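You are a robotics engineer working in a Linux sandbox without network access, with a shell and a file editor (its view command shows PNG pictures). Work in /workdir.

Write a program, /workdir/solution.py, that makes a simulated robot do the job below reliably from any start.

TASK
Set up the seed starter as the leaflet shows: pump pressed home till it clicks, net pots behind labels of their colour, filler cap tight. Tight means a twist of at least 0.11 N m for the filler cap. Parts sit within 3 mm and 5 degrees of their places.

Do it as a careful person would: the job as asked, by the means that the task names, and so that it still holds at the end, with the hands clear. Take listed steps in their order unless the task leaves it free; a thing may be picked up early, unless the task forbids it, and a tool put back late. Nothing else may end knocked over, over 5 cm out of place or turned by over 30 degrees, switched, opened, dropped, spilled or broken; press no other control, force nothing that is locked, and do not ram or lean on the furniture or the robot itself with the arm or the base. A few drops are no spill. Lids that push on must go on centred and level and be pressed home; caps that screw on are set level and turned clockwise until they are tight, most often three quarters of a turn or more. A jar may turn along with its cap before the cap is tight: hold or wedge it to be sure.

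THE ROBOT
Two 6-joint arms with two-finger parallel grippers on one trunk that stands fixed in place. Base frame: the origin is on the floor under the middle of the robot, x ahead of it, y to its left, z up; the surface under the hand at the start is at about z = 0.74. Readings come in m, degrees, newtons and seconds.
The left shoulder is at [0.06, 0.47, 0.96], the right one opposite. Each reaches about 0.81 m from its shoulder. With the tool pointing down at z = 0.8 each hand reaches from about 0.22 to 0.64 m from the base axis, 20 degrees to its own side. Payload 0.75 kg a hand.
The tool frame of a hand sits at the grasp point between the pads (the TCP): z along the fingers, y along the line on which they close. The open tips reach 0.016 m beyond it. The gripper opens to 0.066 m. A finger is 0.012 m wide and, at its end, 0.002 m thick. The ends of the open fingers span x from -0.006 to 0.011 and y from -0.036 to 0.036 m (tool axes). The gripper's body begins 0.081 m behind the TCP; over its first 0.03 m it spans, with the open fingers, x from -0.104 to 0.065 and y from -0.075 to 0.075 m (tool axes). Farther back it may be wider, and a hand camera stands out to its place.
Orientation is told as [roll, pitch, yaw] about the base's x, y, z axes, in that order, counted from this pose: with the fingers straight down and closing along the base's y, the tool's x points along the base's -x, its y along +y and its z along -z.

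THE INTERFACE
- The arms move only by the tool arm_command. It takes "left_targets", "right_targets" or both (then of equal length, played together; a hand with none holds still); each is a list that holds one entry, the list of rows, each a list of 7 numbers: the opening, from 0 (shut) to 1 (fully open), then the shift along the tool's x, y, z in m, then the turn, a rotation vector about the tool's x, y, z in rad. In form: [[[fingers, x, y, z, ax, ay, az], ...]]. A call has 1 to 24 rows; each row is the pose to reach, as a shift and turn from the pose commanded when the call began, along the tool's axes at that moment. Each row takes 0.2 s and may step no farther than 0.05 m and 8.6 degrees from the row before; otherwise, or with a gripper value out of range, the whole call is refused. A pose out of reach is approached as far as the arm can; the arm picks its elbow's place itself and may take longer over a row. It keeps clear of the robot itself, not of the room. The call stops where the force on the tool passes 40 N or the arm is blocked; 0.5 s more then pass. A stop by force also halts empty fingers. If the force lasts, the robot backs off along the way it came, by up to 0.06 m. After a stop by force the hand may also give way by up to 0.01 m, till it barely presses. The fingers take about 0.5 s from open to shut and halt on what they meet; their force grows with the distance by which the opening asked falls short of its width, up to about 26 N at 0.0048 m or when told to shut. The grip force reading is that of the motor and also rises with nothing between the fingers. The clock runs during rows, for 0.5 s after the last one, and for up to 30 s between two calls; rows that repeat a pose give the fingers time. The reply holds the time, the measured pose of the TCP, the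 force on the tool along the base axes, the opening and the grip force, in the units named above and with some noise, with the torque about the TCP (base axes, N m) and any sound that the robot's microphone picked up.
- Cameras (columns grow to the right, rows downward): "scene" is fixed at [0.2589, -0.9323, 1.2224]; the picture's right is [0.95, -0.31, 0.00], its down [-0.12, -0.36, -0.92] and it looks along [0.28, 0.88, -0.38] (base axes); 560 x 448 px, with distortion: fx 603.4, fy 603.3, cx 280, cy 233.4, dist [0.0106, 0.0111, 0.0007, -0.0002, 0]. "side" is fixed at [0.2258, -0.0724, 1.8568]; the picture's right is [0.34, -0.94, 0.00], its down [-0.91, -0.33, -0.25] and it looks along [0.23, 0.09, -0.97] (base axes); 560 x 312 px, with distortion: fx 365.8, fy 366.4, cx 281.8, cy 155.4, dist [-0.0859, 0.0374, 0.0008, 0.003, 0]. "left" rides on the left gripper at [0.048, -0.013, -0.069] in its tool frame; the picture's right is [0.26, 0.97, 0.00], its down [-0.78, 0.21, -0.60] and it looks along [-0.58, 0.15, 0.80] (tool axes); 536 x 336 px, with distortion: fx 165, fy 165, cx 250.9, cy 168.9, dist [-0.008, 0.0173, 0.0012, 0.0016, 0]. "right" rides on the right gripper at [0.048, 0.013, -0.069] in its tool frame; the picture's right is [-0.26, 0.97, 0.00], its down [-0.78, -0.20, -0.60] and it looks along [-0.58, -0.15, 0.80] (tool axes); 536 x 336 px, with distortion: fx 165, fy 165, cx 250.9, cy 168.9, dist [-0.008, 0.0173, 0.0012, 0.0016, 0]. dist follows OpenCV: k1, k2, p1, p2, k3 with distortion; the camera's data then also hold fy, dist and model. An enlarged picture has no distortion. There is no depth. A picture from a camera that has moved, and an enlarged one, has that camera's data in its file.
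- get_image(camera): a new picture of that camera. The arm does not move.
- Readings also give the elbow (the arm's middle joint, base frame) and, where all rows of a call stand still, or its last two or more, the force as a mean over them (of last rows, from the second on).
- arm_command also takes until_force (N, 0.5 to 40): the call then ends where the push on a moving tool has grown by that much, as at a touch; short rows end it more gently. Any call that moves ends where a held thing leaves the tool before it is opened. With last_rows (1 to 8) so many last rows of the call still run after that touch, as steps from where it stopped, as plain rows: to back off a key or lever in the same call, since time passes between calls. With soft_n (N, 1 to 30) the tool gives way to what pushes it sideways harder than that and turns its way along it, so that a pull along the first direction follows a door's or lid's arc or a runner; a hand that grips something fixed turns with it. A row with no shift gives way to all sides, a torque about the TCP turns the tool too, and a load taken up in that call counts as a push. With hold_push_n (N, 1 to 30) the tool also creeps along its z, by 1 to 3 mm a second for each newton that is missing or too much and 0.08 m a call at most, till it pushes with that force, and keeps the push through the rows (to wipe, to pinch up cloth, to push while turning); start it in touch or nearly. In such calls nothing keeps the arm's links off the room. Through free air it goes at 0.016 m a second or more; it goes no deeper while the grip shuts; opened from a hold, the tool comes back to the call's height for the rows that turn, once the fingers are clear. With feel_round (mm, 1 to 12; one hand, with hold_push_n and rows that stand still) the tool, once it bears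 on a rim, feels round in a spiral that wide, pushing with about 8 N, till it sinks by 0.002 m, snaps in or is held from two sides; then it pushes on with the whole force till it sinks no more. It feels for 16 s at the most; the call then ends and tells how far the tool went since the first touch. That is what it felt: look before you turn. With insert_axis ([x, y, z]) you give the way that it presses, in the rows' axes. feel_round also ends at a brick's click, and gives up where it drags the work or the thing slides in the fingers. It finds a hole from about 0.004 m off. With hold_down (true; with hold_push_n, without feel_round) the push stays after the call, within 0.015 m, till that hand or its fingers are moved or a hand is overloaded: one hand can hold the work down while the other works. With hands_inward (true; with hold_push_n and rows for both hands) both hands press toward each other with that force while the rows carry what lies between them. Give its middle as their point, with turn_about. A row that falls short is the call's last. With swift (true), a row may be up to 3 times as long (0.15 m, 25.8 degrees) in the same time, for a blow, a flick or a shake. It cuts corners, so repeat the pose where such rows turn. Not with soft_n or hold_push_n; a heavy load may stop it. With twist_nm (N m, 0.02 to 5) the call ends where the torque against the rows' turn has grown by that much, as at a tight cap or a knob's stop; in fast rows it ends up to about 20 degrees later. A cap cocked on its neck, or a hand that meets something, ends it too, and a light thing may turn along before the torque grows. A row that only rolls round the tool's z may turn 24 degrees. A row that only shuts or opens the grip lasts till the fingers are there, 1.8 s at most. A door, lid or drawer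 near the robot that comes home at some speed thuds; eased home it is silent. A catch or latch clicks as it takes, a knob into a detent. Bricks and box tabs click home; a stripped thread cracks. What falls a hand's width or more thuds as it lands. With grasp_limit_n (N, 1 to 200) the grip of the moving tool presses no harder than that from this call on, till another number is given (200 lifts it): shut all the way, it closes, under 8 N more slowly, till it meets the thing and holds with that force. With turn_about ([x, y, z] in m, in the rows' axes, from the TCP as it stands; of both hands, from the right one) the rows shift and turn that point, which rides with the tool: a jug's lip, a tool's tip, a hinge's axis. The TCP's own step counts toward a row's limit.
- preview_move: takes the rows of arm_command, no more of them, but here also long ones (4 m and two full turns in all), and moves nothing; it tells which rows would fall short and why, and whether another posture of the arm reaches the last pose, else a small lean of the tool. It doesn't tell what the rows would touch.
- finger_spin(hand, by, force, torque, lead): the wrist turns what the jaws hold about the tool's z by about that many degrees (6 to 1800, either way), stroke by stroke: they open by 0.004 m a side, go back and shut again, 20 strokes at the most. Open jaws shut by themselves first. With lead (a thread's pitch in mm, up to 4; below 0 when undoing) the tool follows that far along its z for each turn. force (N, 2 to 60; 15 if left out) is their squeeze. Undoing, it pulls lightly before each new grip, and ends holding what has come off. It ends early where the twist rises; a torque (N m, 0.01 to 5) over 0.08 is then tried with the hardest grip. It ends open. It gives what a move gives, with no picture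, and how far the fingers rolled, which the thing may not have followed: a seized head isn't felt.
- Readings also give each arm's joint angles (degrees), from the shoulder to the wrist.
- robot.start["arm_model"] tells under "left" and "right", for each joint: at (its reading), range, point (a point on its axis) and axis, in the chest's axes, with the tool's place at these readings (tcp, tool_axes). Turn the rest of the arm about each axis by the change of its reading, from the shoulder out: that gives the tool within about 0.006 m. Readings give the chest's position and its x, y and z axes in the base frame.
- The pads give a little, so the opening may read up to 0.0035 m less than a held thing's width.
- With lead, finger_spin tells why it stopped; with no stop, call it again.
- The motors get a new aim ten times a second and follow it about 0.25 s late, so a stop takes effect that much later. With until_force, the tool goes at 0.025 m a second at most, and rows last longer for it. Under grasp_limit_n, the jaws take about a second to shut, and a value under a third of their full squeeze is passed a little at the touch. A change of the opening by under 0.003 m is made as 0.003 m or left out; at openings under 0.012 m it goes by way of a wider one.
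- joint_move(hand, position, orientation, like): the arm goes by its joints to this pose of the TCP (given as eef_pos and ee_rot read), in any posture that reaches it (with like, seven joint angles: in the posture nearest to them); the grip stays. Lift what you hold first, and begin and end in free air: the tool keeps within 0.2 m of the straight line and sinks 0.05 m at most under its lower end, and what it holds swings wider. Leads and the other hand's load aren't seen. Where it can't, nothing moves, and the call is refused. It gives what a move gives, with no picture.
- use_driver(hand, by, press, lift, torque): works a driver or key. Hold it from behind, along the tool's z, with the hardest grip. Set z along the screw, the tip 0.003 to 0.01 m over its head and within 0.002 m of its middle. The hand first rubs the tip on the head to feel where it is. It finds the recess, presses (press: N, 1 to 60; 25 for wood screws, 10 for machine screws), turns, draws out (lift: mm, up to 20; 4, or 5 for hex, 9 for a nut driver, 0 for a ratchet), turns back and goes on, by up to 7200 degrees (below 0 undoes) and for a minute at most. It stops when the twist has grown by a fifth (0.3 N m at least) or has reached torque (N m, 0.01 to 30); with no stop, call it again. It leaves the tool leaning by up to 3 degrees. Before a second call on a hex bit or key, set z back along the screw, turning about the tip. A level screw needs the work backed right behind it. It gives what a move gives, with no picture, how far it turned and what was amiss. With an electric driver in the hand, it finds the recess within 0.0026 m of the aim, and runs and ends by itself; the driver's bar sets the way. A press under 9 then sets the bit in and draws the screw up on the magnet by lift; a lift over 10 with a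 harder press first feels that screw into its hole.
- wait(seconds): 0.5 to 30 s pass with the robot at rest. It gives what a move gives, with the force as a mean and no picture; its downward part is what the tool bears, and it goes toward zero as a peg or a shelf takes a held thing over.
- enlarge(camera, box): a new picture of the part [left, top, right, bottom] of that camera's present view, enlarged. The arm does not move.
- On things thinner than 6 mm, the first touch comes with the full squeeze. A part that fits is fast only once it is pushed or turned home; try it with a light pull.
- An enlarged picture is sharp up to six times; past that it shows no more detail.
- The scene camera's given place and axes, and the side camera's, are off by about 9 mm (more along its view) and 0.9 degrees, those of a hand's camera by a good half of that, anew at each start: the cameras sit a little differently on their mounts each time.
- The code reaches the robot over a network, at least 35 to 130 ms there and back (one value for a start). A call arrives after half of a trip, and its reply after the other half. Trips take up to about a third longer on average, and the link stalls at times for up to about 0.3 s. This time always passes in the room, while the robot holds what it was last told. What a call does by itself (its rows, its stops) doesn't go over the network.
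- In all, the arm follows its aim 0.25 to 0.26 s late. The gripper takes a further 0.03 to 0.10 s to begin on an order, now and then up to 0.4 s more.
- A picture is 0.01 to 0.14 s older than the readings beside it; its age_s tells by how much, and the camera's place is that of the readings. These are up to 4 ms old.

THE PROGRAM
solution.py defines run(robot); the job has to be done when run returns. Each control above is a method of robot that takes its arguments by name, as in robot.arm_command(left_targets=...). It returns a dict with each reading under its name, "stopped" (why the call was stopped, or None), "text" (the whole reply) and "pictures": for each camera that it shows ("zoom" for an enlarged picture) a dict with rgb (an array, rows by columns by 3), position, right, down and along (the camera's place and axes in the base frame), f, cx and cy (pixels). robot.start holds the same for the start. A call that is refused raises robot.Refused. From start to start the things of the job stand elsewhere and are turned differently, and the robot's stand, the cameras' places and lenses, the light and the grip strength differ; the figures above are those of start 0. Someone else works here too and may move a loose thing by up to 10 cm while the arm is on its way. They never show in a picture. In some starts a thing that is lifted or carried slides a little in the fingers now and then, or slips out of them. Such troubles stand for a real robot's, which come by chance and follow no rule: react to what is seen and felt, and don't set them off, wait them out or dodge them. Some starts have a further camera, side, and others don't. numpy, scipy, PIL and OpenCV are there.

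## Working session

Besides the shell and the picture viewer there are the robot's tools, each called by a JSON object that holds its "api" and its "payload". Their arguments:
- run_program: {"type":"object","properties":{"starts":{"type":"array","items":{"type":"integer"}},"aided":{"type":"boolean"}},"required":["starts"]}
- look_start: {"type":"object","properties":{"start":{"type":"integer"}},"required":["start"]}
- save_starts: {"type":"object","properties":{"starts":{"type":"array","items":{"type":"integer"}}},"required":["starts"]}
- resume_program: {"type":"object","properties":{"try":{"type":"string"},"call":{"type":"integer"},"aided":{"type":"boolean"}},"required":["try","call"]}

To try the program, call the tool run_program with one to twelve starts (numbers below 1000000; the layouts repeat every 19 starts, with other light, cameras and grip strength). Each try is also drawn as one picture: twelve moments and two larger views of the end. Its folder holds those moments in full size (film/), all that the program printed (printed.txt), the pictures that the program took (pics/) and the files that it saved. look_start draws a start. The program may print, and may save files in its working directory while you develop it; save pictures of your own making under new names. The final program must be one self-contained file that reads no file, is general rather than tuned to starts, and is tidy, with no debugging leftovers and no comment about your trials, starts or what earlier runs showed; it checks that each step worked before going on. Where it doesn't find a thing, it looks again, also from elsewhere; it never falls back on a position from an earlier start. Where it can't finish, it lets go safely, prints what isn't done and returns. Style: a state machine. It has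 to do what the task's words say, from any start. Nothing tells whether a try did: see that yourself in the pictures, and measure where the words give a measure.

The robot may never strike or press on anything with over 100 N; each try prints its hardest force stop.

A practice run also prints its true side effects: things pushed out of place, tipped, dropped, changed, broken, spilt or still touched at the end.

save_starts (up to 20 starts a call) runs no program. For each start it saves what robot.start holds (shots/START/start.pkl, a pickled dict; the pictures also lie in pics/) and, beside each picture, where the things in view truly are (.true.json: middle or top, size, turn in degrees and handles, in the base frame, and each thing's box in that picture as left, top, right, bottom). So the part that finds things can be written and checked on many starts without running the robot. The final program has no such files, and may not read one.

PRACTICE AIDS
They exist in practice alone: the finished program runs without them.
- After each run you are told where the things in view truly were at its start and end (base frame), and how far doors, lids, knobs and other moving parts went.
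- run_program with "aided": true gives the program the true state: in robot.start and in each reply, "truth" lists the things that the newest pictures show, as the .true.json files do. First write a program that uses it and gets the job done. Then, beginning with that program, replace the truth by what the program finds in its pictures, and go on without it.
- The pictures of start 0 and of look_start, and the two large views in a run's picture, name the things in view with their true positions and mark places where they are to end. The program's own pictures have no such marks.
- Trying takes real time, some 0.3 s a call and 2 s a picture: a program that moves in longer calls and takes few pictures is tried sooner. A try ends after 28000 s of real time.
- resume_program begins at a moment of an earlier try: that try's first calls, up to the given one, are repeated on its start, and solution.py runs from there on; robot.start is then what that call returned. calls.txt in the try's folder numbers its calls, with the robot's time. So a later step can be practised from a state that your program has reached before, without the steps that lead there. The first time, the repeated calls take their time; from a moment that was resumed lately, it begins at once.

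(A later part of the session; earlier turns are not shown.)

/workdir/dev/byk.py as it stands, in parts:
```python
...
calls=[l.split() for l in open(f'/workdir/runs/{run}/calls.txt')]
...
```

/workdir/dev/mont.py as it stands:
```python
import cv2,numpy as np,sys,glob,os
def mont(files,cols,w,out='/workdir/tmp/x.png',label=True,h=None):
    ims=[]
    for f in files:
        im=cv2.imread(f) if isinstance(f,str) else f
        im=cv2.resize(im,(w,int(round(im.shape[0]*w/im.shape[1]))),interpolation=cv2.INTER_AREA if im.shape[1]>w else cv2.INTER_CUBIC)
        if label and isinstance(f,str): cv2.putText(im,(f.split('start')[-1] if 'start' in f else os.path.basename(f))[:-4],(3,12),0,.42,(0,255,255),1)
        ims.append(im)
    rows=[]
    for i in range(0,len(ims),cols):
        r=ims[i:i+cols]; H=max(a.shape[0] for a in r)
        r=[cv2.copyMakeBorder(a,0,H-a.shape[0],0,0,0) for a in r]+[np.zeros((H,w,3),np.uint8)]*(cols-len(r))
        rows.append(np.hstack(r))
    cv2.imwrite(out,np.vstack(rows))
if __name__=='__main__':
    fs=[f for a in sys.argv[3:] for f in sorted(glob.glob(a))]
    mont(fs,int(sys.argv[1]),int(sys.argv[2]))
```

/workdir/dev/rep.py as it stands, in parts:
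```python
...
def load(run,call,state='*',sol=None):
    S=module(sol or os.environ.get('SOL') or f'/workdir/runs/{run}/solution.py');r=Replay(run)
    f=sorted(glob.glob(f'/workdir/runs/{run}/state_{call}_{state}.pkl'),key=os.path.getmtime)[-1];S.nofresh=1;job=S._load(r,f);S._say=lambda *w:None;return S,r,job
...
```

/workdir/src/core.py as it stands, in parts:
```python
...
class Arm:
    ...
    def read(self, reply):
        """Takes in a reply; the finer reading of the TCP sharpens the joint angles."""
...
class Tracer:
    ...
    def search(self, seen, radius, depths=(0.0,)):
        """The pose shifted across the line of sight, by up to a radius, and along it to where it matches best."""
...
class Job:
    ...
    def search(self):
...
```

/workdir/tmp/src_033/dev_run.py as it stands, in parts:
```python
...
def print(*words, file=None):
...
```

{"api": "run_program", "payload": {"starts": [228,229,230,231,232,233,234,235]}}

```text
start 228: the program ran to its end; ended at 1255 s after 879 calls; force stops 0; side effects: none; picture: runs/033_start228/film.png
truly, at the start (base frame, m): seed starter tank middle [0.577, -0.04, 0.791], turned -90.0 degrees; grow deck middle [0.44, -0.04, 0.756], turned -90.0 degrees; green net pot middle [0.51, 0.215, 0.77], turned -90.0 degrees; peat cone middle [0.66, 0.12, 0.772], turned -111.0 degrees; sprouting dome middle [0.255, -0.226, 0.759], turned -157.0 degrees; purple net pot middle [0.498, 0.295, 0.77], turned -123.0 degrees; peat cone middle [0.456, 0.362, 0.764], turned 35.0 degrees; sprouting dome middle [0.297, -0.129, 0.759], turned -33.0 degrees; orange net pot middle [0.504, 0.156, 0.77], turned -5.0 degrees; peat cone middle [0.585, 0.327, 0.772], turned 133.0 degrees; sprouting dome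 middle [0.468, -0.262, 0.767], turned -84.0 degrees; lamp post middle [0.525, -0.22, 0.819], turned -90.0 degrees; lamp hood middle [0.589, -0.38, 0.759], turned 72.0 degrees; water pump middle [0.435, 0.135, 0.771], turned -90.0 degrees; filler cap middle [0.435, 0.225, 0.756], turned -90.0 degrees; green potting mat middle [0.545, -0.04, 0.751], turned -90.0 degrees
truly, at the end (base frame, m): seed starter tank middle [0.296, -0.003, 0.783], turned -90.0 degrees; grow deck middle [0.274, -0.003, 0.804], turned 90.0 degrees; green net pot middle [0.273, 0.061, 0.803], turned -161.0 degrees; peat cone middle [0.275, -0.002, 0.808], turned 155.0 degrees; sprouting dome middle [0.273, 0.061, 0.832], turned -148.0 degrees; purple net pot middle [0.274, -0.002, 0.803], turned -133.0 degrees; peat cone middle [0.274, 0.062, 0.808], turned -35.0 degrees; sprouting dome middle [0.273, -0.065, 0.832], turned 57.0 degrees; orange net pot middle [0.274, -0.066, 0.803], turned -32.0 degrees; peat cone middle [0.273, -0.067, 0.808], turned 90.0 degrees; sprouting dome middle [0.274, -0.003, 0.832], turned 2.0 degrees; lamp post middle [0.338, -0.003, 0.873], turned -90.0 degrees; lamp hood middle [0.294, -0.003, 0.929], turned -90.0 degrees; water pump middle [0.274, -0.035, 0.771], turned 57.0 degrees; filler cap middle [0.335, 0.085, 0.81], turned 64.0 degrees
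fit: the tank is not where it was
The seed starter is set up.

start 229: the program ran to its end; ended at 1133 s after 772 calls; force stops 0; side effects: none; picture: runs/033_start229/film.png
truly, at the start (base frame, m): seed starter tank middle [0.576, 0.053, 0.791], turned -90.0 degrees; grow deck middle [0.439, 0.054, 0.756], turned -90.0 degrees; green net pot middle [0.522, 0.302, 0.77], turned -153.0 degrees; peat cone middle [0.561, 0.248, 0.772], turned -89.0 degrees; sprouting dome middle [0.257, 0.025, 0.759], turned -117.0 degrees; purple net pot middle [0.51, 0.384, 0.77], turned -90.0 degrees; peat cone middle [0.635, 0.326, 0.772], turned -122.0 degrees; sprouting dome middle [0.469, -0.139, 0.767], turned -63.0 degrees; orange net pot middle [0.509, 0.234, 0.77], turned -90.0 degrees; peat cone middle [0.668, 0.406, 0.772], turned -166.0 degrees; sprouting dome middle [0.447, -0.242, 0.767], turned -171.0 degrees; lamp post middle [0.523, -0.126, 0.819], turned -90.0 degrees; lamp hood middle [0.577, -0.321, 0.759], turned -85.0 degrees; water pump middle [0.434, 0.229, 0.771], turned -90.0 degrees; filler cap middle [0.435, 0.319, 0.756], turned -90.0 degrees; green potting mat middle [0.544, 0.053, 0.751], turned -90.0 degrees
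truly, at the end (base frame, m): seed starter tank middle [0.31, 0.001, 0.783], turned -91.0 degrees; grow deck middle [0.288, 0.002, 0.804], turned 89.0 degrees; green net pot middle [0.29, 0.066, 0.803], turned 131.0 degrees; peat cone middle [0.29, 0.065, 0.808], turned 139.0 degrees; sprouting dome middle [0.287, -0.062, 0.832], turned 35.0 degrees; purple net pot middle [0.288, 0.002, 0.803], turned -179.0 degrees; peat cone middle [0.287, 0.001, 0.808], turned 138.0 degrees; sprouting dome middle [0.29, 0.067, 0.832], turned 21.0 degrees; orange net pot middle [0.287, -0.061, 0.803], turned 168.0 degrees; peat cone middle [0.287, -0.063, 0.808], turned 106.0 degrees; sprouting dome middle [0.289, 0.002, 0.832], turned -100.0 degrees; lamp post middle [0.352, 0.0, 0.873], turned -91.0 degrees; lamp hood middle [0.308, 0.001, 0.929], turned -91.0 degrees; water pump middle [0.288, -0.031, 0.771], turned -79.0 degrees; filler cap middle [0.35, 0.088, 0.81], turned 80.0 degrees
The seed starter is set up.

start 230: the program ran to its end; ended at 1054 s after 731 calls; force stops 0; side effects: none; picture: runs/033_start230/film.png
truly, at the start (base frame, m): seed starter tank middle [0.577, 0.01, 0.791], turned -90.0 degrees; grow deck middle [0.362, 0.023, 0.754], turned -35.0 degrees; green net pot middle [0.51, 0.265, 0.77], turned -90.0 degrees; peat cone middle [0.57, 0.169, 0.772], turned -163.0 degrees; sprouting dome middle [0.304, -0.219, 0.759], turned 50.0 degrees; purple net pot middle [0.51, 0.34, 0.77], turned -90.0 degrees; peat cone middle [0.448, 0.412, 0.764], turned 157.0 degrees; sprouting dome middle [0.47, -0.233, 0.767], turned -173.0 degrees; orange net pot middle [0.51, 0.19, 0.77], turned -90.0 degrees; peat cone middle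 [0.563, 0.334, 0.772], turned 1.0 degrees; sprouting dome middle [0.344, -0.297, 0.759], turned 79.0 degrees; lamp post middle [0.525, -0.17, 0.819], turned -90.0 degrees; lamp hood middle [0.615, -0.337, 0.759], turned 170.0 degrees; water pump middle [0.435, 0.185, 0.771], turned -90.0 degrees; filler cap middle [0.44, 0.282, 0.756], turned 173.0 degrees; green potting mat middle [0.545, 0.01, 0.751], turned -90.0 degrees
truly, at the end (base frame, m): seed starter tank middle [0.305, -0.005, 0.783], turned -90.0 degrees; grow deck middle [0.283, -0.005, 0.804], turned -90.0 degrees; green net pot middle [0.282, 0.059, 0.803], turned -164.0 degrees; peat cone middle [0.282, 0.061, 0.808], turned 69.0 degrees; sprouting dome middle [0.282, 0.058, 0.832], turned -30.0 degrees; purple net pot middle [0.283, -0.005, 0.803], turned 147.0 degrees; peat cone middle [0.283, -0.07, 0.808], turned 1.0 degrees; sprouting dome middle [0.283, -0.006, 0.832], turned -152.0 degrees; orange net pot middle [0.283, -0.069, 0.803], turned -150.0 degrees; peat cone middle [0.283, -0.004, 0.808], turned -30.0 degrees; sprouting dome middle [0.283, -0.068, 0.832], turned 160.0 degrees; lamp post middle [0.346, -0.005, 0.873], turned -90.0 degrees; lamp hood middle [0.302, -0.005, 0.929], turned -90.0 degrees; water pump middle [0.283, -0.037, 0.771], turned 88.0 degrees; filler cap middle [0.342, 0.083, 0.81], turned -25.0 degrees
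The seed starter is set up.

start 231: the program ran to its end; ended at 2267 s after 1425 calls; force stops 0; side effects: none; picture: runs/033_start231/film.png
truly, at the start (base frame, m): seed starter tank middle [0.609, -0.052, 0.791], turned -84.0 degrees; grow deck middle [0.35, 0.007, 0.754], turned -151.0 degrees; green net pot middle [0.51, 0.215, 0.77], turned -90.0 degrees; peat cone middle [0.647, 0.139, 0.772], turned -17.0 degrees; sprouting dome middle [0.294, -0.137, 0.759], turned 100.0 degrees; purple net pot middle [0.51, 0.29, 0.77], turned -90.0 degrees; peat cone middle [0.44, 0.378, 0.752], turned 0.0 degrees; sprouting dome middle [0.438, -0.176, 0.767], turned -138.0 degrees; orange net pot middle [0.51, 0.14, 0.77], turned -90.0 degrees; peat cone middle [0.65, 0.217, 0.772], turned -36.0 degrees; sprouting dome middle [0.412, -0.393, 0.767], turned -96.0 degrees; lamp post middle [0.525, -0.22, 0.819], turned -90.0 degrees; lamp hood middle [0.631, -0.406, 0.759], turned -100.0 degrees; water pump middle [0.418, 0.141, 0.763], turned -5.0 degrees; filler cap middle [0.435, 0.225, 0.756], turned -90.0 degrees; green potting mat middle [0.545, -0.04, 0.751], turned -90.0 degrees
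truly, at the end (base frame, m): seed starter tank middle [0.308, 0.001, 0.783], turned -91.0 degrees; grow deck middle [0.286, 0.001, 0.804], turned 89.0 degrees; green net pot middle [0.286, 0.064, 0.803], turned 48.0 degrees; peat cone middle [0.286, 0.0, 0.808], turned -126.0 degrees; sprouting dome middle [0.287, 0.002, 0.832], turned 119.0 degrees; purple net pot middle [0.287, 0.001, 0.803], turned 165.0 degrees; peat cone middle [0.287, 0.064, 0.808], turned 119.0 degrees; sprouting dome middle [0.286, 0.064, 0.832], turned 55.0 degrees; orange net pot middle [0.285, -0.063, 0.803], turned -127.0 degrees; peat cone middle [0.284, -0.063, 0.808], turned -120.0 degrees; sprouting dome middle [0.285, -0.062, 0.832], turned 21.0 degrees; lamp post middle [0.349, 0.0, 0.873], turned -91.0 degrees; lamp hood middle [0.305, 0.001, 0.929], turned -91.0 degrees; water pump middle [0.285, -0.031, 0.771], turned -172.0 degrees; filler cap middle [0.347, 0.088, 0.81], turned 144.0 degrees
check: the peat cone does not sit well
plan: no way to move the peat cone
check: the peat cone does not sit well
check: the peat cone does not sit well
plan: no way to move the peat cone
check: the peat cone does not sit well
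plan: no way to move the peat cone
The seed starter is set up.

start 232: the program ran to its end; ended at 1384 s after 961 calls; force stops 0; side effects: none; picture: runs/033_start232/film.png
truly, at the start (base frame, m): seed starter tank middle [0.573, 0.012, 0.791], turned -90.0 degrees; grow deck middle [0.436, 0.013, 0.756], turned -90.0 degrees; green net pot middle [0.507, 0.267, 0.77], turned -90.0 degrees; peat cone middle [0.686, 0.225, 0.772], turned 92.0 degrees; sprouting dome middle [0.304, 0.037, 0.759], turned 78.0 degrees; purple net pot middle [0.502, 0.378, 0.77], turned -127.0 degrees; peat cone middle [0.622, 0.368, 0.772], turned -170.0 degrees; sprouting dome middle [0.411, -0.219, 0.767], turned -92.0 degrees; orange net pot middle [0.507, 0.192, 0.77], turned -90.0 degrees; peat cone middle [0.623, 0.317, 0.772], turned 21.0 degrees; sprouting dome middle [0.435, -0.358, 0.767], turned -100.0 degrees; lamp post middle [0.52, -0.168, 0.819], turned -90.0 degrees; lamp hood middle [0.601, -0.362, 0.759], turned -52.0 degrees; water pump middle [0.432, 0.188, 0.771], turned -90.0 degrees; filler cap middle [0.412, 0.294, 0.756], turned -108.0 degrees; green potting mat middle [0.541, 0.012, 0.751], turned -90.0 degrees
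truly, at the end (base frame, m): seed starter tank middle [0.306, -0.004, 0.783], turned -90.0 degrees; grow deck middle [0.284, -0.004, 0.804], turned 91.0 degrees; green net pot middle [0.283, 0.059, 0.803], turned -56.0 degrees; peat cone middle [0.284, -0.004, 0.808], turned -22.0 degrees; sprouting dome middle [0.283, -0.005, 0.832], turned 153.0 degrees; purple net pot middle [0.283, -0.005, 0.803], turned 126.0 degrees; peat cone middle [0.284, -0.068, 0.808], turned 124.0 degrees; sprouting dome middle [0.283, 0.059, 0.832], turned -128.0 degrees; orange net pot middle [0.284, -0.069, 0.803], turned 173.0 degrees; peat cone middle [0.283, 0.058, 0.808], turned 109.0 degrees; sprouting dome middle [0.284, -0.07, 0.832], turned -49.0 degrees; lamp post middle [0.348, -0.004, 0.873], turned -90.0 degrees; lamp hood middle [0.304, -0.004, 0.929], turned -90.0 degrees; water pump middle [0.284, -0.036, 0.771], turned 92.0 degrees; filler cap middle [0.344, 0.084, 0.81], turned 110.0 degrees
fit: the tank is not where it was
fit: the tank is not where it was
The seed starter is set up.

start 233: the program ran to its end; ended at 1098 s after 774 calls; force stops 0; side effects: none; picture: runs/033_start233/film.png
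truly, at the start (base frame, m): seed starter tank middle [0.577, -0.04, 0.791], turned -90.0 degrees; grow deck middle [0.344, -0.03, 0.754], turned -177.0 degrees; green net pot middle [0.51, 0.215, 0.77], turned -90.0 degrees; peat cone middle [0.631, 0.18, 0.772], turned 85.0 degrees; sprouting dome middle [0.413, -0.17, 0.767], turned -41.0 degrees; purple net pot middle [0.51, 0.29, 0.77], turned -90.0 degrees; peat cone middle [0.661, 0.277, 0.772], turned 174.0 degrees; sprouting dome middle [0.311, -0.334, 0.759], turned 89.0 degrees; orange net pot middle [0.51, 0.14, 0.77], turned -90.0 degrees; peat cone middle [0.551, 0.388, 0.752], turned 173.0 degrees; sprouting dome middle [0.428, -0.33, 0.767], turned 37.0 degrees; lamp post middle [0.525, -0.22, 0.819], turned -90.0 degrees; lamp hood middle [0.596, -0.35, 0.759], turned -177.0 degrees; water pump middle [0.435, 0.135, 0.771], turned -90.0 degrees; filler cap middle [0.435, 0.225, 0.756], turned -90.0 degrees; green potting mat middle [0.545, -0.04, 0.751], turned -90.0 degrees
truly, at the end (base frame, m): seed starter tank middle [0.304, -0.005, 0.783], turned -90.0 degrees; grow deck middle [0.281, -0.005, 0.804], turned -90.0 degrees; green net pot middle [0.282, 0.059, 0.803], turned 9.0 degrees; peat cone middle [0.282, 0.06, 0.808], turned -16.0 degrees; sprouting dome middle [0.282, 0.059, 0.832], turned -174.0 degrees; purple net pot middle [0.281, -0.005, 0.803], turned 119.0 degrees; peat cone middle [0.281, -0.004, 0.808], turned 74.0 degrees; sprouting dome middle [0.281, -0.005, 0.832], turned 1.0 degrees; orange net pot middle [0.28, -0.069, 0.803], turned -125.0 degrees; peat cone middle [0.281, -0.068, 0.808], turned -65.0 degrees; sprouting dome middle [0.28, -0.068, 0.832], turned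 17.0 degrees; lamp post middle [0.345, -0.005, 0.873], turned -90.0 degrees; lamp hood middle [0.301, -0.005, 0.929], turned -90.0 degrees; water pump middle [0.281, -0.037, 0.771], turned 74.0 degrees; filler cap middle [0.342, 0.083, 0.81], turned -169.0 degrees
The seed starter is set up.

start 234: the program ran to its end; ended at 1992 s after 1355 calls; force stops 0; side effects: none; picture: runs/033_start234/film.png
truly, at the start (base frame, m): seed starter tank middle [0.577, 0.06, 0.791], turned -90.0 degrees; grow deck middle [0.44, 0.06, 0.756], turned -90.0 degrees; green net pot middle [0.51, 0.315, 0.77], turned -90.0 degrees; peat cone middle [0.688, 0.247, 0.772], turned -161.0 degrees; sprouting dome middle [0.332, 0.008, 0.759], turned 4.0 degrees; purple net pot middle [0.51, 0.39, 0.77], turned -90.0 degrees; peat cone middle [0.619, 0.301, 0.772], turned 80.0 degrees; sprouting dome middle [0.44, -0.2, 0.767], turned -90.0 degrees; orange net pot middle [0.51, 0.24, 0.77], turned -90.0 degrees; peat cone middle [0.65, 0.428, 0.772], turned 87.0 degrees; sprouting dome middle [0.24, -0.045, 0.759], turned 87.0 degrees; lamp post middle [0.525, -0.12, 0.819], turned -90.0 degrees; lamp hood middle [0.418, -0.357, 0.757], turned -144.0 degrees; water pump middle [0.443, 0.262, 0.763], turned 131.0 degrees; filler cap middle [0.435, 0.325, 0.756], turned -90.0 degrees; green potting mat middle [0.545, 0.06, 0.751], turned -90.0 degrees
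truly, at the end (base frame, m): seed starter tank middle [0.311, 0.008, 0.783], turned -90.0 degrees; grow deck middle [0.289, 0.007, 0.804], turned 90.0 degrees; green net pot middle [0.288, 0.071, 0.803], turned -35.0 degrees; peat cone middle [0.288, 0.008, 0.808], turned 106.0 degrees; sprouting dome middle [0.288, 0.07, 0.832], turned 87.0 degrees; purple net pot middle [0.289, 0.008, 0.803], turned -150.0 degrees; peat cone middle [0.288, 0.072, 0.808], turned 128.0 degrees; sprouting dome middle [0.289, 0.008, 0.832], turned -98.0 degrees; orange net pot middle [0.29, -0.057, 0.803], turned 159.0 degrees; peat cone middle [0.289, -0.056, 0.808], turned 19.0 degrees; sprouting dome middle [0.289, -0.056, 0.832], turned 105.0 degrees; lamp post middle [0.352, 0.008, 0.873], turned -90.0 degrees; lamp hood middle [0.309, 0.008, 0.929], turned -90.0 degrees; water pump middle [0.289, -0.024, 0.771], turned 127.0 degrees; filler cap middle [0.348, 0.096, 0.81], turned 81.0 degrees
pick: the fingers met something on their way to a grip
pick: the fingers met something on their way to a grip
fit: the tank is not where it was
pick: the dome is not where it was
carry: the right arm was stopped on its way: stopped in row 7 (right hand): the held thing left the tool; the commanded pose is now the measured one
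find_tank: no free way for the left arm
The seed starter is set up.

start 235: the program ran to its end; ended at 1430 s after 949 calls; force stops 0; side effects: none; picture: runs/033_start235/film.png
truly, at the start (base frame, m): seed starter tank middle [0.579, -0.013, 0.791], turned 174.0 degrees; grow deck middle [0.346, -0.041, 0.753], turned -52.0 degrees; green net pot middle [0.51, 0.215, 0.77], turned -90.0 degrees; peat cone middle [0.673, -0.157, 0.772], turned 52.0 degrees; sprouting dome middle [0.304, -0.194, 0.759], turned 62.0 degrees; purple net pot middle [0.51, 0.29, 0.77], turned -90.0 degrees; peat cone middle [0.624, 0.196, 0.772], turned 156.0 degrees; sprouting dome middle [0.303, -0.291, 0.759], turned -36.0 degrees; orange net pot middle [0.506, 0.152, 0.77], turned -60.0 degrees; peat cone middle [0.606, 0.381, 0.752], turned -5.0 degrees; sprouting dome middle [0.302, -0.398, 0.759], turned -4.0 degrees; lamp post middle [0.525, -0.22, 0.819], turned -90.0 degrees; lamp hood middle [0.617, -0.398, 0.759], turned -59.0 degrees; water pump middle [0.435, 0.135, 0.771], turned -90.0 degrees; filler cap middle [0.435, 0.225, 0.756], turned -90.0 degrees; green potting mat middle [0.545, -0.04, 0.751], turned -90.0 degrees
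truly, at the end (base frame, m): seed starter tank middle [0.304, -0.008, 0.783], turned 93.0 degrees; grow deck middle [0.327, -0.007, 0.804], turned -88.0 degrees; green net pot middle [0.33, -0.071, 0.803], turned -17.0 degrees; peat cone middle [0.331, -0.071, 0.808], turned 162.0 degrees; sprouting dome middle [0.331, -0.072, 0.832], turned -75.0 degrees; purple net pot middle [0.327, -0.008, 0.803], turned -131.0 degrees; peat cone middle [0.326, -0.009, 0.808], turned 77.0 degrees; sprouting dome middle [0.326, -0.008, 0.832], turned -148.0 degrees; orange net pot middle [0.325, 0.057, 0.803], turned -19.0 degrees; peat cone middle [0.325, 0.058, 0.808], turned 87.0 degrees; sprouting dome middle [0.324, 0.058, 0.832], turned -88.0 degrees; lamp post middle [0.263, -0.01, 0.873], turned -87.0 degrees; lamp hood middle [0.307, -0.008, 0.929], turned 93.0 degrees; water pump middle [0.325, 0.025, 0.771], turned -102.0 degrees; filler cap middle [0.271, -0.098, 0.81], turned 163.0 degrees
pick: the green net pot is not where it was
check: the dome does not sit well
The seed starter is set up.
```

```bash
cd /workdir; python3 dev/mont.py 4 450 $(for s in 228 229 230 231 232 233 234 235; do ls runs/033_start$s/film/11_*; done)
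```

```text
(no output)
```

View /workdir/tmp/x.png

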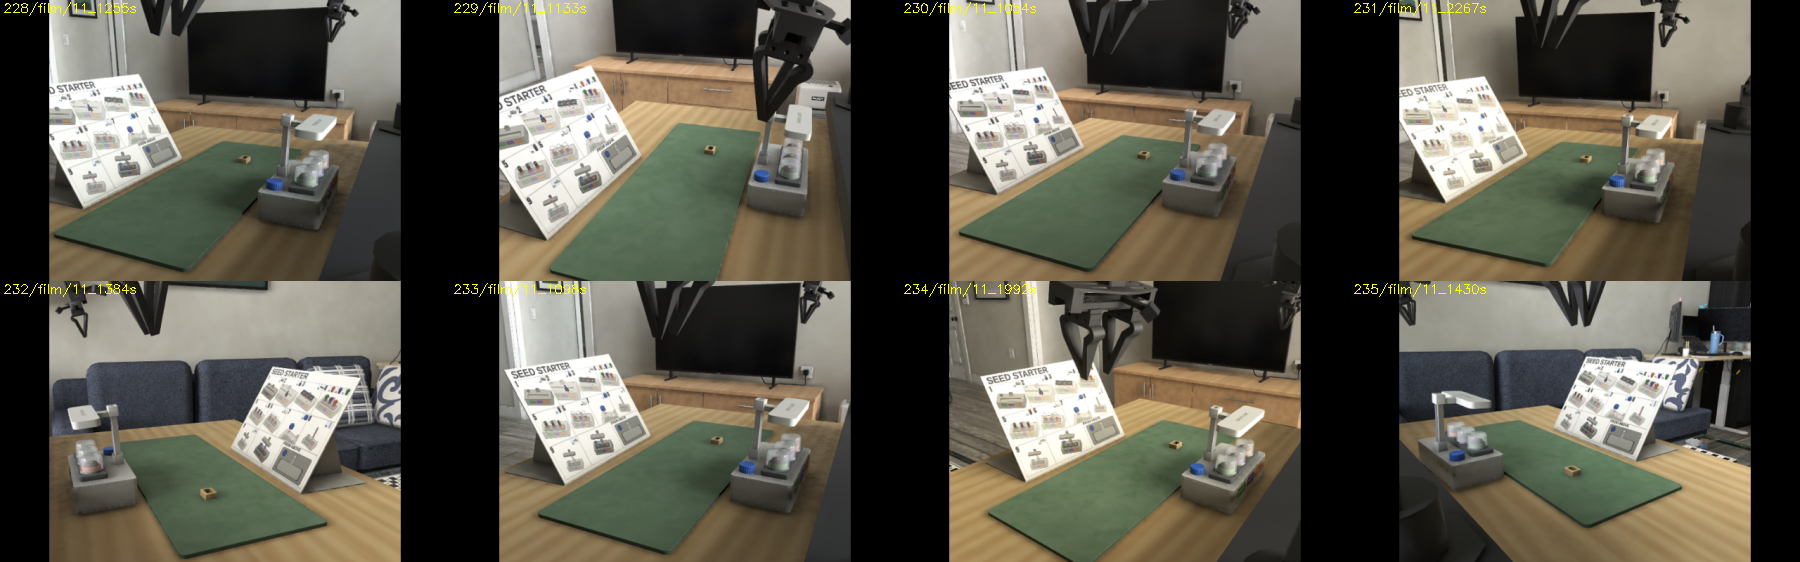

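```bash
cd /workdir; cat dev/byk.py; head -c 600 runs/033_start231/calls.txt; echo; cat runs/033_start231/printed.txt | cut -c1-200 | head -20; python3 - <<'E'
import re
L=open('/workdir/runs/033_start231/calls.txt').read().splitlines()
print(len(L))
E
ls runs/033_start231/pics | wc -l
```

```text
import sys,os,glob,subprocess
run,a,b=sys.argv[1],int(sys.argv[2]),int(sys.argv[3])
calls=[l.split() for l in open(f'/workdir/runs/{run}/calls.txt')]
en=[(int(c[0]),c[1]) for c in calls if c[-1]=='enlarge' or 'enlarge' in c]
pics=sorted(glob.glob(f'/workdir/runs/{run}/pics/*_zoom.png'),key=lambda p:int(os.path.basename(p).split('_')[0]))
print(len(en),len(pics))
sel=[(e,p) for e,p in zip(en,pics) if a<=e[0]<=b]
print([(e,os.path.basename(p)) for e,p in sel])
subprocess.run(['python3','/workdir/dev/mont.py',sys.argv[4],sys.argv[5]]+[p for e,p in sel])
1 0.8 s joint_move
2 3.7 s arm_command
3 4.8 s wait
4 4.9 s enlarge
5 6.0 s joint_move
6 9.4 s arm_command
7 10.6 s wait
8 10.7 s enlarge
9 12.9 s arm_command
10 14.1 s wait
11 14.2 s enlarge
12 16.1 s arm_command
13 17.3 s wait
14 17.4 s enlarge
15 19.1 s arm_command
16 20.2 s wait
17 20.3 s enlarge
18 21.8 s arm_command
19 22.9 s wait
20 23.0 s enlarge
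21 24.9 s arm_command
22 26.0 s wait
23 26.1 s enlarge
24 27.6 s arm_command
25 28.7 s wait
26 28.8 s enlarge
27 30.3 s arm_command
28 31.4 s wait
29 31.5 s enlarge
30 32.9 s arm_command
31 34.1 s wait
32 34.2 s enlarge
33 37.6 s arm_command
3
check: the peat cone does not sit well
plan: no way to move the peat cone
check: the peat cone does not sit well
check: the peat cone does not sit well
plan: no way to move the peat cone
check: the peat cone does not sit well
plan: no way to move the peat cone
The seed starter is set up.
1425
634
```

View /workdir/runs/033_start231/film.png

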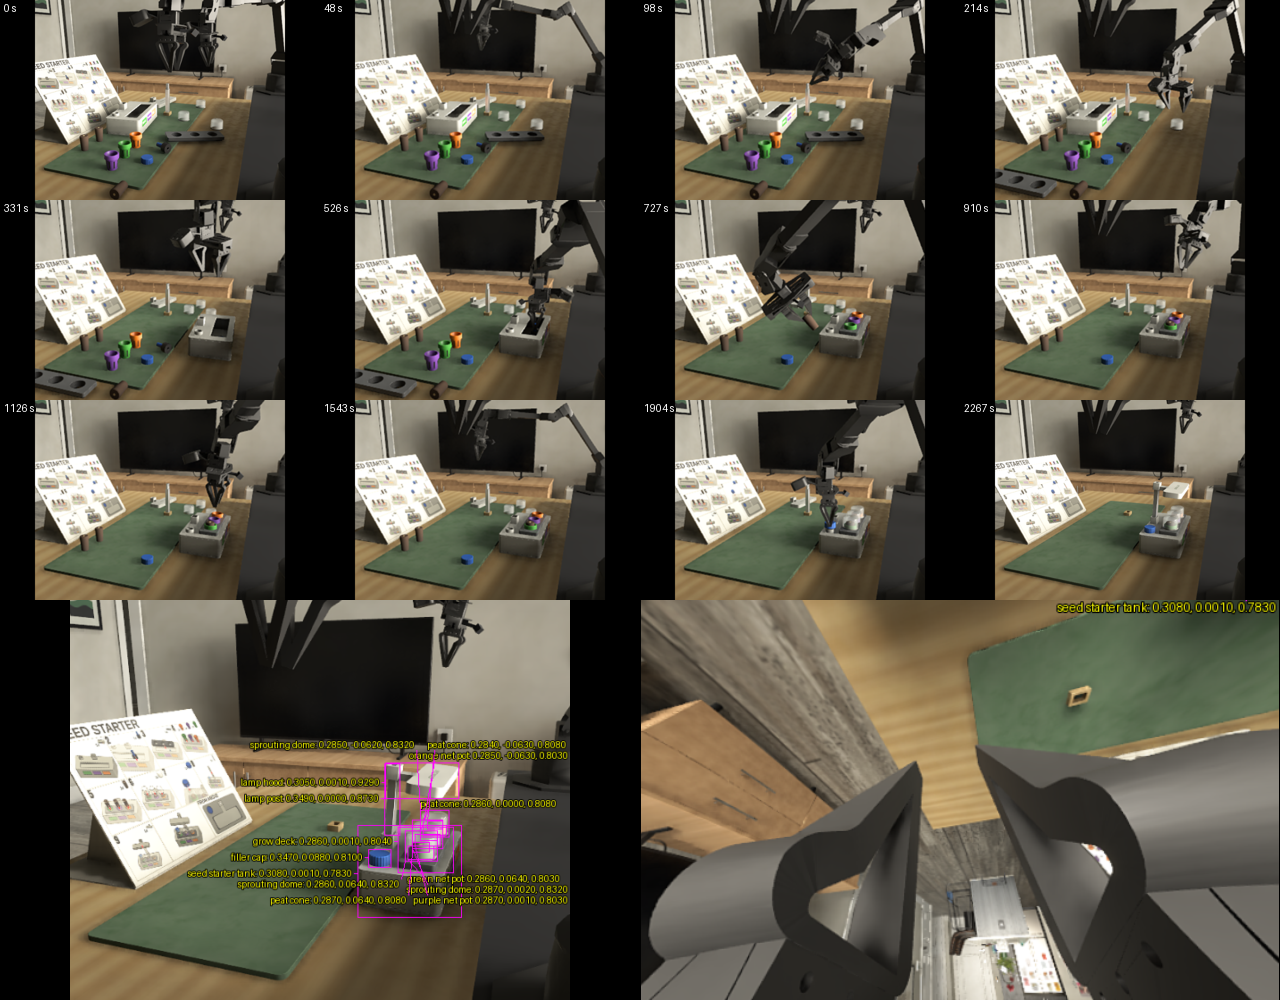

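```bash
cd /workdir; awk '$2>760 && $2<1000 && $4=="enlarge"{printf "%s@%d ",$1,$2}' runs/033_start231/calls.txt; echo; a=$(awk '$2>770{print $1;exit}' runs/033_start231/calls.txt); b=$(awk '$2>880{print $1;exit}' runs/033_start231/calls.txt); python3 dev/byk.py 033_start231 $a $b 6 300 | cut -c1-900
```

```text
478@763 481@774 484@776 487@779 490@783 493@786 496@789 499@792 502@795 506@801 509@804 512@807 515@810 518@813 521@816 524@819 527@822 530@827 533@831 537@839 540@845 544@855 548@864 551@870 554@873 557@879 561@887 565@904 569@912 573@921 577@929 580@935 584@942 588@951 591@957 594@960 597@962 600@965 603@968 606@971 609@974 612@976 616@983 619@986 622@989 625@992 628@995 631@998 
313 313
[((481, '774.2'), '532_zoom.png'), ((484, '776.8'), '535_zoom.png'), ((487, '779.7'), '538_zoom.png'), ((490, '783.0'), '541_zoom.png'), ((493, '786.5'), '544_zoom.png'), ((496, '789.2'), '547_zoom.png'), ((499, '792.3'), '550_zoom.png'), ((502, '795.0'), '553_zoom.png'), ((506, '801.9'), '557_zoom.png'), ((509, '804.4'), '560_zoom.png'), ((512, '807.3'), '563_zoom.png'), ((515, '810.6'), '566_zoom.png'), ((518, '813.9'), '570_zoom.png'), ((521, '816.4'), '573_zoom.png'), ((524, '819.5'), '576_zoom.png'), ((527, '822.2'), '579_zoom.png'), ((530, '827.5'), '582_zoom.png'), ((533, '831.2'), '585_zoom.png'), ((537, '839.8'), '589_zoom.png'), ((540, '845.3'), '592_zoom.png'), ((544, '855.0'), '596_zoom.png'), ((548, '864.4'), '601_zoom.png'), ((551, '870.5'), '604_zoom.png'), ((554, '873.7'), '607_zoom.png'), ((557, '879.1'), '610_zoom.png')]
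```

View /workdir/tmp/x.png

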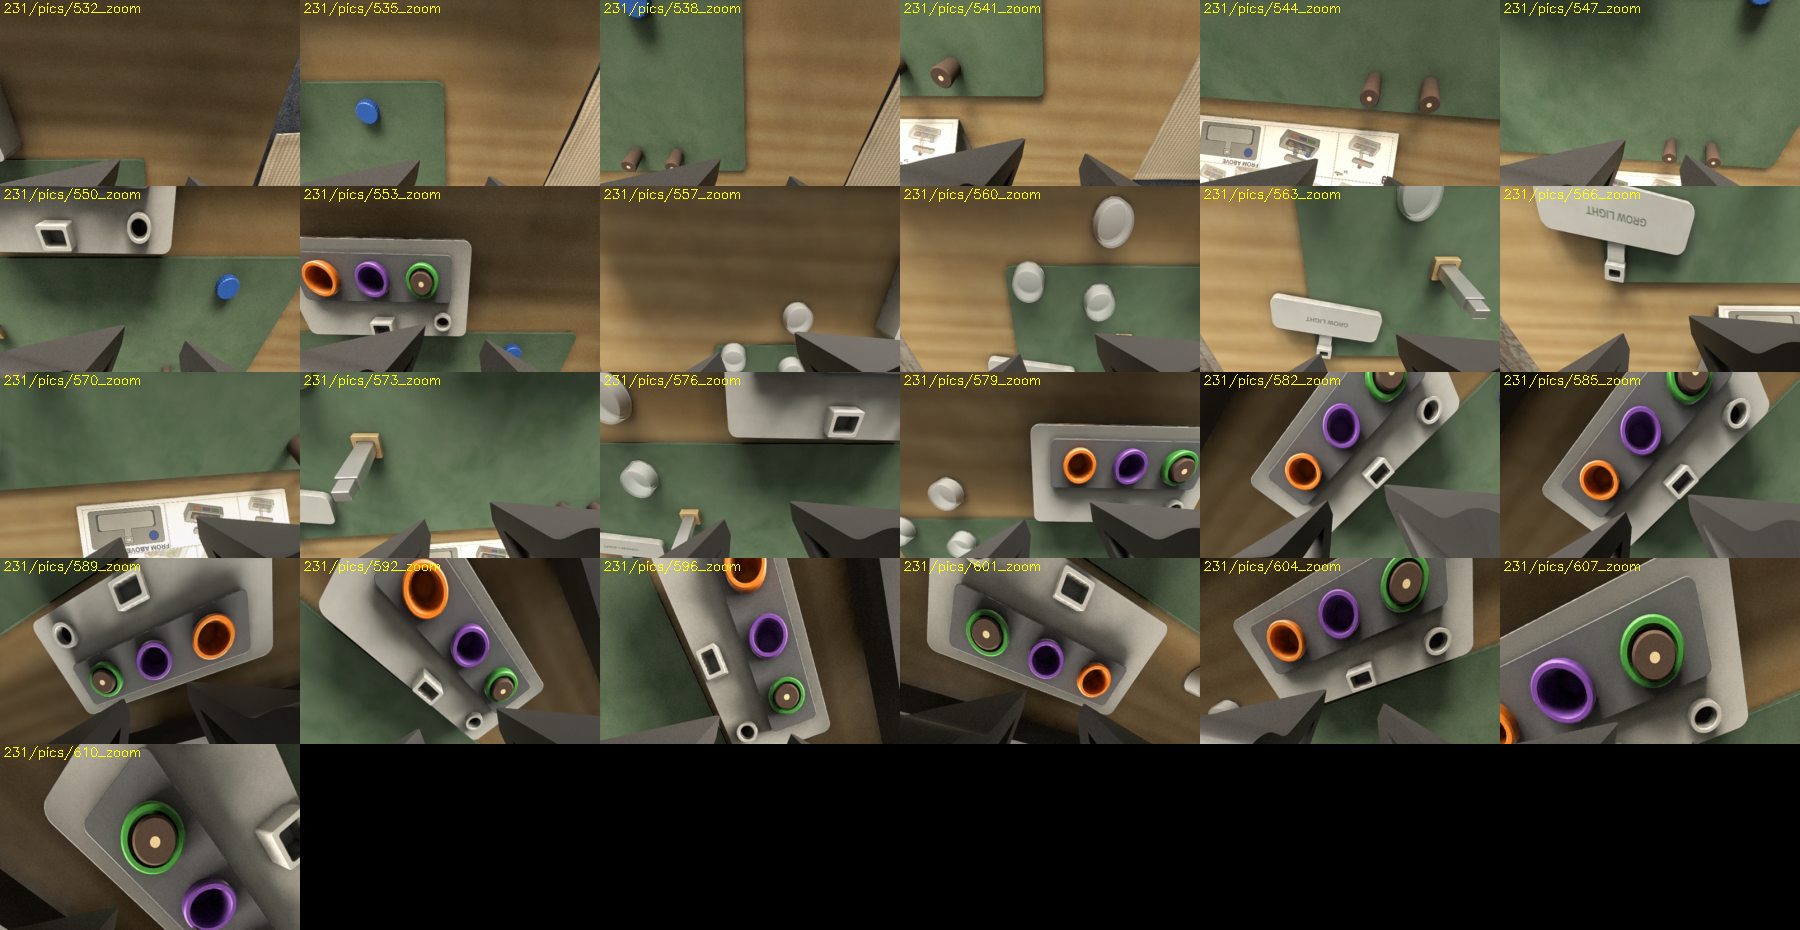

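```bash
cd /workdir; python3 - <<'E'
import glob,re,numpy as np
rows={}
for f in sorted(glob.glob('runs/02[789]_*/trace.txt')+glob.glob('runs/03[12]_*/trace.txt')):
    L=open(f).read().splitlines()
    for i,l in enumerate(L):
        m=re.search(r'TRUE (.*?) \[(.*?)\] yaw (\S+) tilt (\S+) \| believed \[(.*?)\]',l)
        if m:
            t=np.array(m[2].split(),float);b=np.array(m[5].split(),float)
            rows.setdefault(m[1],[]).append((f[5:17],t,b,float(m[4]),'TROUBLE' in L[i-1]))
for k in ('peat cone','green net pot','purple net pot','orange net pot','sprouting dome'):
    R=rows[k]
    home=np.array([[round(r[1][0]/64)*64,-22] for r in R]);t=np.array([r[1][:2] for r in R])-home;b=np.array([r[2][:2] for r in R])-home
    ok=np.linalg.norm(t,axis=1)<8
    t,b=t[ok],b[ok]
    print(k,len(t),'true off pct',np.percentile(np.linalg.norm(t,axis=1),[50,80,95,100]).round(1),'believed',np.percentile(np.linalg.norm(b,axis=1),[50,80,95,100]).round(1),'err',np.percentile(np.linalg.norm(b-t,axis=1),[50,80,95,100]).round(1),'tilts',np.percentile([r[3] for r in R],[50,95,100]))
    if k=='peat cone':
        for r in R:
            if r[4] or np.linalg.norm(r[1][:2]-[round(r[1][0]/64)*64,-22])>2.2: print('   ',r)
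E
grep -h "does not sit well\|no way to move" runs/02[6789]_*/trace.txt runs/03*/printed.txt runs/026*/printed.txt 2>/dev/null | sort | uniq -c
```

```text
peat cone 91 true off pct [1.  1.6 2.3 3.6] believed [0.8 1.4 2.5 3. ] err [0.7 0.9 1.2 2.7] tilts [0. 0. 0.]
    ('027_start153', array([ 66.4, -20.8,  68. ]), array([ 66.4, -21.4,  67.8]), 0.0, False)
    ('028_start174', array([ -1.3, -20.1,  68. ]), array([ -1.6, -20.5,  67.8]), 0.0, False)
    ('028_start180', array([ 62., -25.,  68.]), array([ 62.3, -24.5,  67.8]), 0.0, False)
    ('028_start183', array([-63.2, -24.2,  68. ]), array([-63.5, -23.1,  67.8]), 0.0, False)
    ('029_start190', array([  3.3, -21.1,  68. ]), array([  2.2, -20.6,  67.8]), 0.0, False)
    ('031_start165', array([-61.6, -22.1,  68. ]), array([-61.9, -21.2,  67.8]), 0.0, False)
green net pot 39 true off pct [1.1 1.4 1.9 2.2] believed [0.8 1.2 1.9 2.1] err [0.6 1.  1.3 1.6] tilts [0. 0. 0.]
purple net pot 39 true off pct [1.  1.4 1.9 2.3] believed [0.9 1.3 1.7 2.2] err [0.6 0.9 1.5 2.2] tilts [0. 0. 0.]
orange net pot 23 true off pct [1.  1.4 2.1 2.2] believed [0.7 1.1 1.9 1.9] err [0.6 0.7 1.2 1.2] tilts [0. 0. 0.]
sprouting dome 71 true off pct [1.1 1.4 2.2 2.8] believed [0.7 1.  1.7 3.1] err [0.7 1.1 1.4 1.6] tilts [0. 0. 0.]
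      8     raise Misfit(f"the {part.kind.name} does not sit well")
      2   TROUBLE check: the dome does not sit well
      6   TROUBLE check: the peat cone does not sit well
      1   TROUBLE plan: no way to move the peat cone
      2 <run_path>.Misfit: the dome does not sit well
      6 <run_path>.Misfit: the peat cone does not sit well
      1 check: the dome does not sit well
      9 check: the peat cone does not sit well
      7 plan: no way to move the green net pot
      5 plan: no way to move the peat cone
```

```bash
cd /workdir; python3 - <<'E'
import glob,os,json,subprocess
run='033_start231'
calls=[l.split() for l in open(f'runs/{run}/calls.txt')]
en=[(int(c[0]),float(c[1])) for c in calls if c[-1]=='enlarge']
pics=sorted(glob.glob(f'runs/{run}/pics/*_zoom.png'),key=lambda p:int(os.path.basename(p).split('_')[0]))
sel=[(e,p) for e,p in zip(en,pics) if 735<e[1]<1660 and json.load(open(p[:-4]+'.json'))['f']>400 and json.load(open(p[:-4]+'.json'))['position'][2]<0.99]
print([(e,os.path.basename(p)[:-9]) for e,p in sel])
subprocess.run(['python3','dev/mont.py','7','256']+[p for e,p in sel][:49])
E
```

```text
[((468, 746.7), '518'), ((471, 751.5), '521'), ((478, 763.9), '528'), ((557, 879.1), '610'), ((561, 887.6), '614'), ((584, 942.5), '638'), ((588, 951.7), '642'), ((664, 1055.3), '720'), ((671, 1069.1), '728'), ((694, 1121.3), '751'), ((698, 1130.5), '756'), ((780, 1261.2), '840'), ((783, 1265.9), '843'), ((806, 1318.6), '867'), ((810, 1327.6), '871'), ((892, 1452.4), '954'), ((895, 1457.1), '957'), ((987, 1606.5), '1051'), ((990, 1611.8), '1054'), ((994, 1620.3), '1058')]
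```

View /workdir/tmp/x.png

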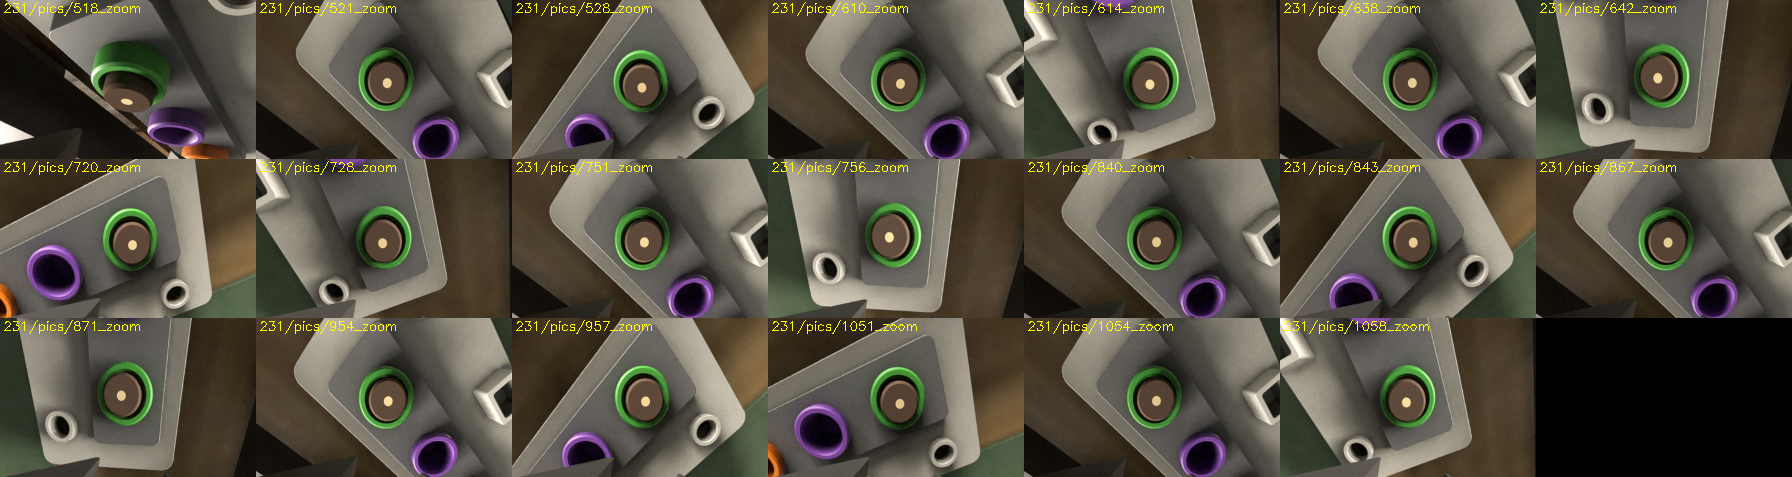

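```bash
cd /workdir; cat src/m7*.py | sed -n 1,125p
```

```text
# ------------------------------------------------------------ fitting shapes to pictures

@dataclass(eq=False)
class Sighting:
    """A shape's pose in the camera's frame and how sharply the edges fix it.

    `match` tells how well the outline runs along edges, `share` how much of it is in sight,
    and `merit` how much of the picture it explains.
    """
    view: View
    seen: np.ndarray
    information: np.ndarray
    match: float = 0.0
    share: float = 0.0
    merit: float = -np.inf

    @property
    def pose(self):
        return self.view.pose @ self.seen


def spread(pose, pivot, level, height, lean, yaw):
    """The covariance, in its own frame, of a pose that is uncertain by so much about a pivot in the world."""
    into = transport(shift(-pivot) @ pose)
    return into @ np.diag(np.square([level, level, height, lean, lean, yaw])) @ into.T


class Tracer:
    """Lays the outline of a mesh over the edges of a picture; poses are in the camera's frame.

    Parts of the outline may be hidden by things that stay where they are, and by the riders
    of the thing that the mesh stands for, which move with it.
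    """

    def __init__(self, view, mesh, occluders=(), masked=True, thing=None):
        self.view, self.mesh = view, mesh
        riders = thing.riders if thing else []
        self.riders = [(rider.kind.mesh, inverse(rider.pose) @ thing.pose) for rider in riders]
        self.occluders = [(other.kind.mesh, inverse(other.pose) @ view.pose)
                          for other in occluders if other not in riders]
        self.clear = view.clear if masked else np.pad(np.ones(np.subtract(view.rgb.shape[:2], 6), np.float32), 3)

    def scale(self, seen):
        """Pixels per metre at the mesh."""
        return self.view.focal / max(apply(seen, self.mesh.centre)[Z], 0.04)

    def outline(self, seen, count):
        """About that many points of the mesh's outline, their directions in the picture, and which are in sight."""
        spacing = max(2.0, 7 * self.mesh.radius * self.scale(seen) / count) / self.view.focal
        points, normals = self.mesh.outline(inverse(seen)[:3, 3], spacing)
        in_sight = np.ones(len(points), bool)
        for mesh, camera in self.occluders + [(mesh, place @ inverse(seen)) for mesh, place in self.riders]:
            in_sight &= ~mesh.hides(camera[:3, 3], apply(camera @ seen, points))
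        return points, unit((normals @ seen[:3, :3].T)[:, :2]), in_sight

    def scan(self, seen, offsets, blur, count=70):
        """For each offset, how well the outline runs along edges and what share of it is in sight."""
        points, across, in_sight = self.outline(seen, count)
        if in_sight.sum() < 4:
            return np.zeros((2, len(offsets)))
        pixels = self.view.pixels(apply(seen, points[in_sight]).astype(np.float32) + np.float32(offsets)[:, None])
        x, y = across[in_sight].T
        field, clear = sample(self.view.orientation(blur), pixels), sample(self.clear, pixels)
        along = (field[..., 0] * (x * x - y * y) + field[..., 1] * 2 * x * y) * clear
        return along.sum(1) / (clear.sum(1) + 2), clear.sum(1) / len(points)

    def search(self, seen, radius, depths=(0.0,)):
        """The pose shifted across the line of sight, by up to a radius, and along it to where it matches best."""
        step = max(radius / 9, 1.5 / self.scale(seen))
        sideways = np.arange(-9, 10) * step
        x, y, depth = grid(*[sideways[np.abs(sideways) <= radius]] * 2, depths).T
        offsets = np.c_[x, y, 0 * x] + np.outer(depth, unit(apply(seen, self.mesh.centre)))
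        match, share = self.scan(seen, offsets, 0.8 * step * self.scale(seen), 120)
        return shift(offsets[np.argmax(match * np.sqrt(share) - 0.06 * (x * x + y * y) / radius ** 2)]) @ seen

    def edges(self, seen, reach):
        """For points of the outline, the likeliest edge within so many pixels, and how distinct it is."""
        points, across, in_sight = self.outline(seen, 220)
        pixels = self.view.pixels(apply(seen, points))
        if len(points):
            in_sight &= sample(self.clear, pixels[None])[0] > 0.9
        points, across, pixels = points[in_sight], across[in_sight], pixels[in_sight]
        if len(points) < 8:
            return None
        steps = np.arange(-reach - 1.5, reach + 1.6, 0.5)
        profile = sample(self.view.image, pixels[:, None] + across[:, None] * steps[:, None])
        slope, steps = length(emphasised(profile[:, 2:] - profile[:, :-2], profile[:, 1:-1])), steps[2:-2]
        before, here, after = slope[:, :-2], slope[:, 1:-1], slope[:, 2:]
        merit = ((here >= before) & (here > after)) * here ** 0.7 * np.exp(-0.7 * (steps / reach) ** 2)
        pick = np.arange(len(points)), merit.argmax(1)
        bend = np.minimum((before - 2 * here + after)[pick], -1e-6)
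        offset = steps[pick[1]] + np.clip(0.25 * (before - after)[pick] / bend, -0.5, 0.5)
        distinct = np.clip(here[pick] / (2 * self.view.faint) - 0.25, 0, 1) * merit.any(1)
        return points, across, pixels + across * offset[:, None], distinct

    def fit(self, seen, expected, covariance, reaches=(7, 5, 3, 2, 2)):
        """Refines a pose by the edges near its outline, weighed against where the mesh is expected."""
        stiffness, information = np.linalg.inv(covariance), np.zeros((6, 6))
        for reach in reaches:
            found = self.edges(seen, reach)
            if found is None:
                return Sighting(self.view, seen, 0 * information)
            points, across, targets, weights = found
            noise = max(reach / 2.5, 0.7)
            for _ in range(3):
                ahead = apply(seen, points)
                miss = ((self.view.pixels(ahead) - targets) * across).sum(1)
                rate = np.c_[across, -(across * ahead[:, :2]).sum(1) / ahead[:, Z]] * self.view.focal / ahead[:, 2:]
                slopes = np.c_[rate @ seen[:3, :3], np.cross(points, rate @ seen[:3, :3])]
                trust = weights / (1 + (miss / noise) ** 2) ** 2 * min(1, 90 / len(points)) / noise
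                information = slopes.T @ (slopes * trust[:, None])
                pull = slopes.T @ (trust * miss) + stiffness @ motion_of(inverse(expected) @ seen)
                seen = seen @ rigid(-np.linalg.solve(information + stiffness, pull))
        (match,), (share,) = self.scan(seen, np.zeros((1, 3)), 0.8, 220)
        return Sighting(self.view, seen, information, match, share, (match - 0.5) * len(points))


class Calibration:
    """Finds the errors of both arms, and the tank's pose, from sightings of the tank and of the fingers."""

    ERROR_SPREAD = np.r_[np.array([0.7, 0.7, 0.7, 2.5, 2.5, 2.5]) * DEG, np.array([4, 4, 9]) * MM, [0.5 * DEG] * 3,
                         np.array([7, 7, 4]) * MM]
    CAMERA_NOISE = np.diag(np.repeat([0.35 * MM, 0.1 * DEG], 3) ** 2)

    def __init__(self, arms):
```

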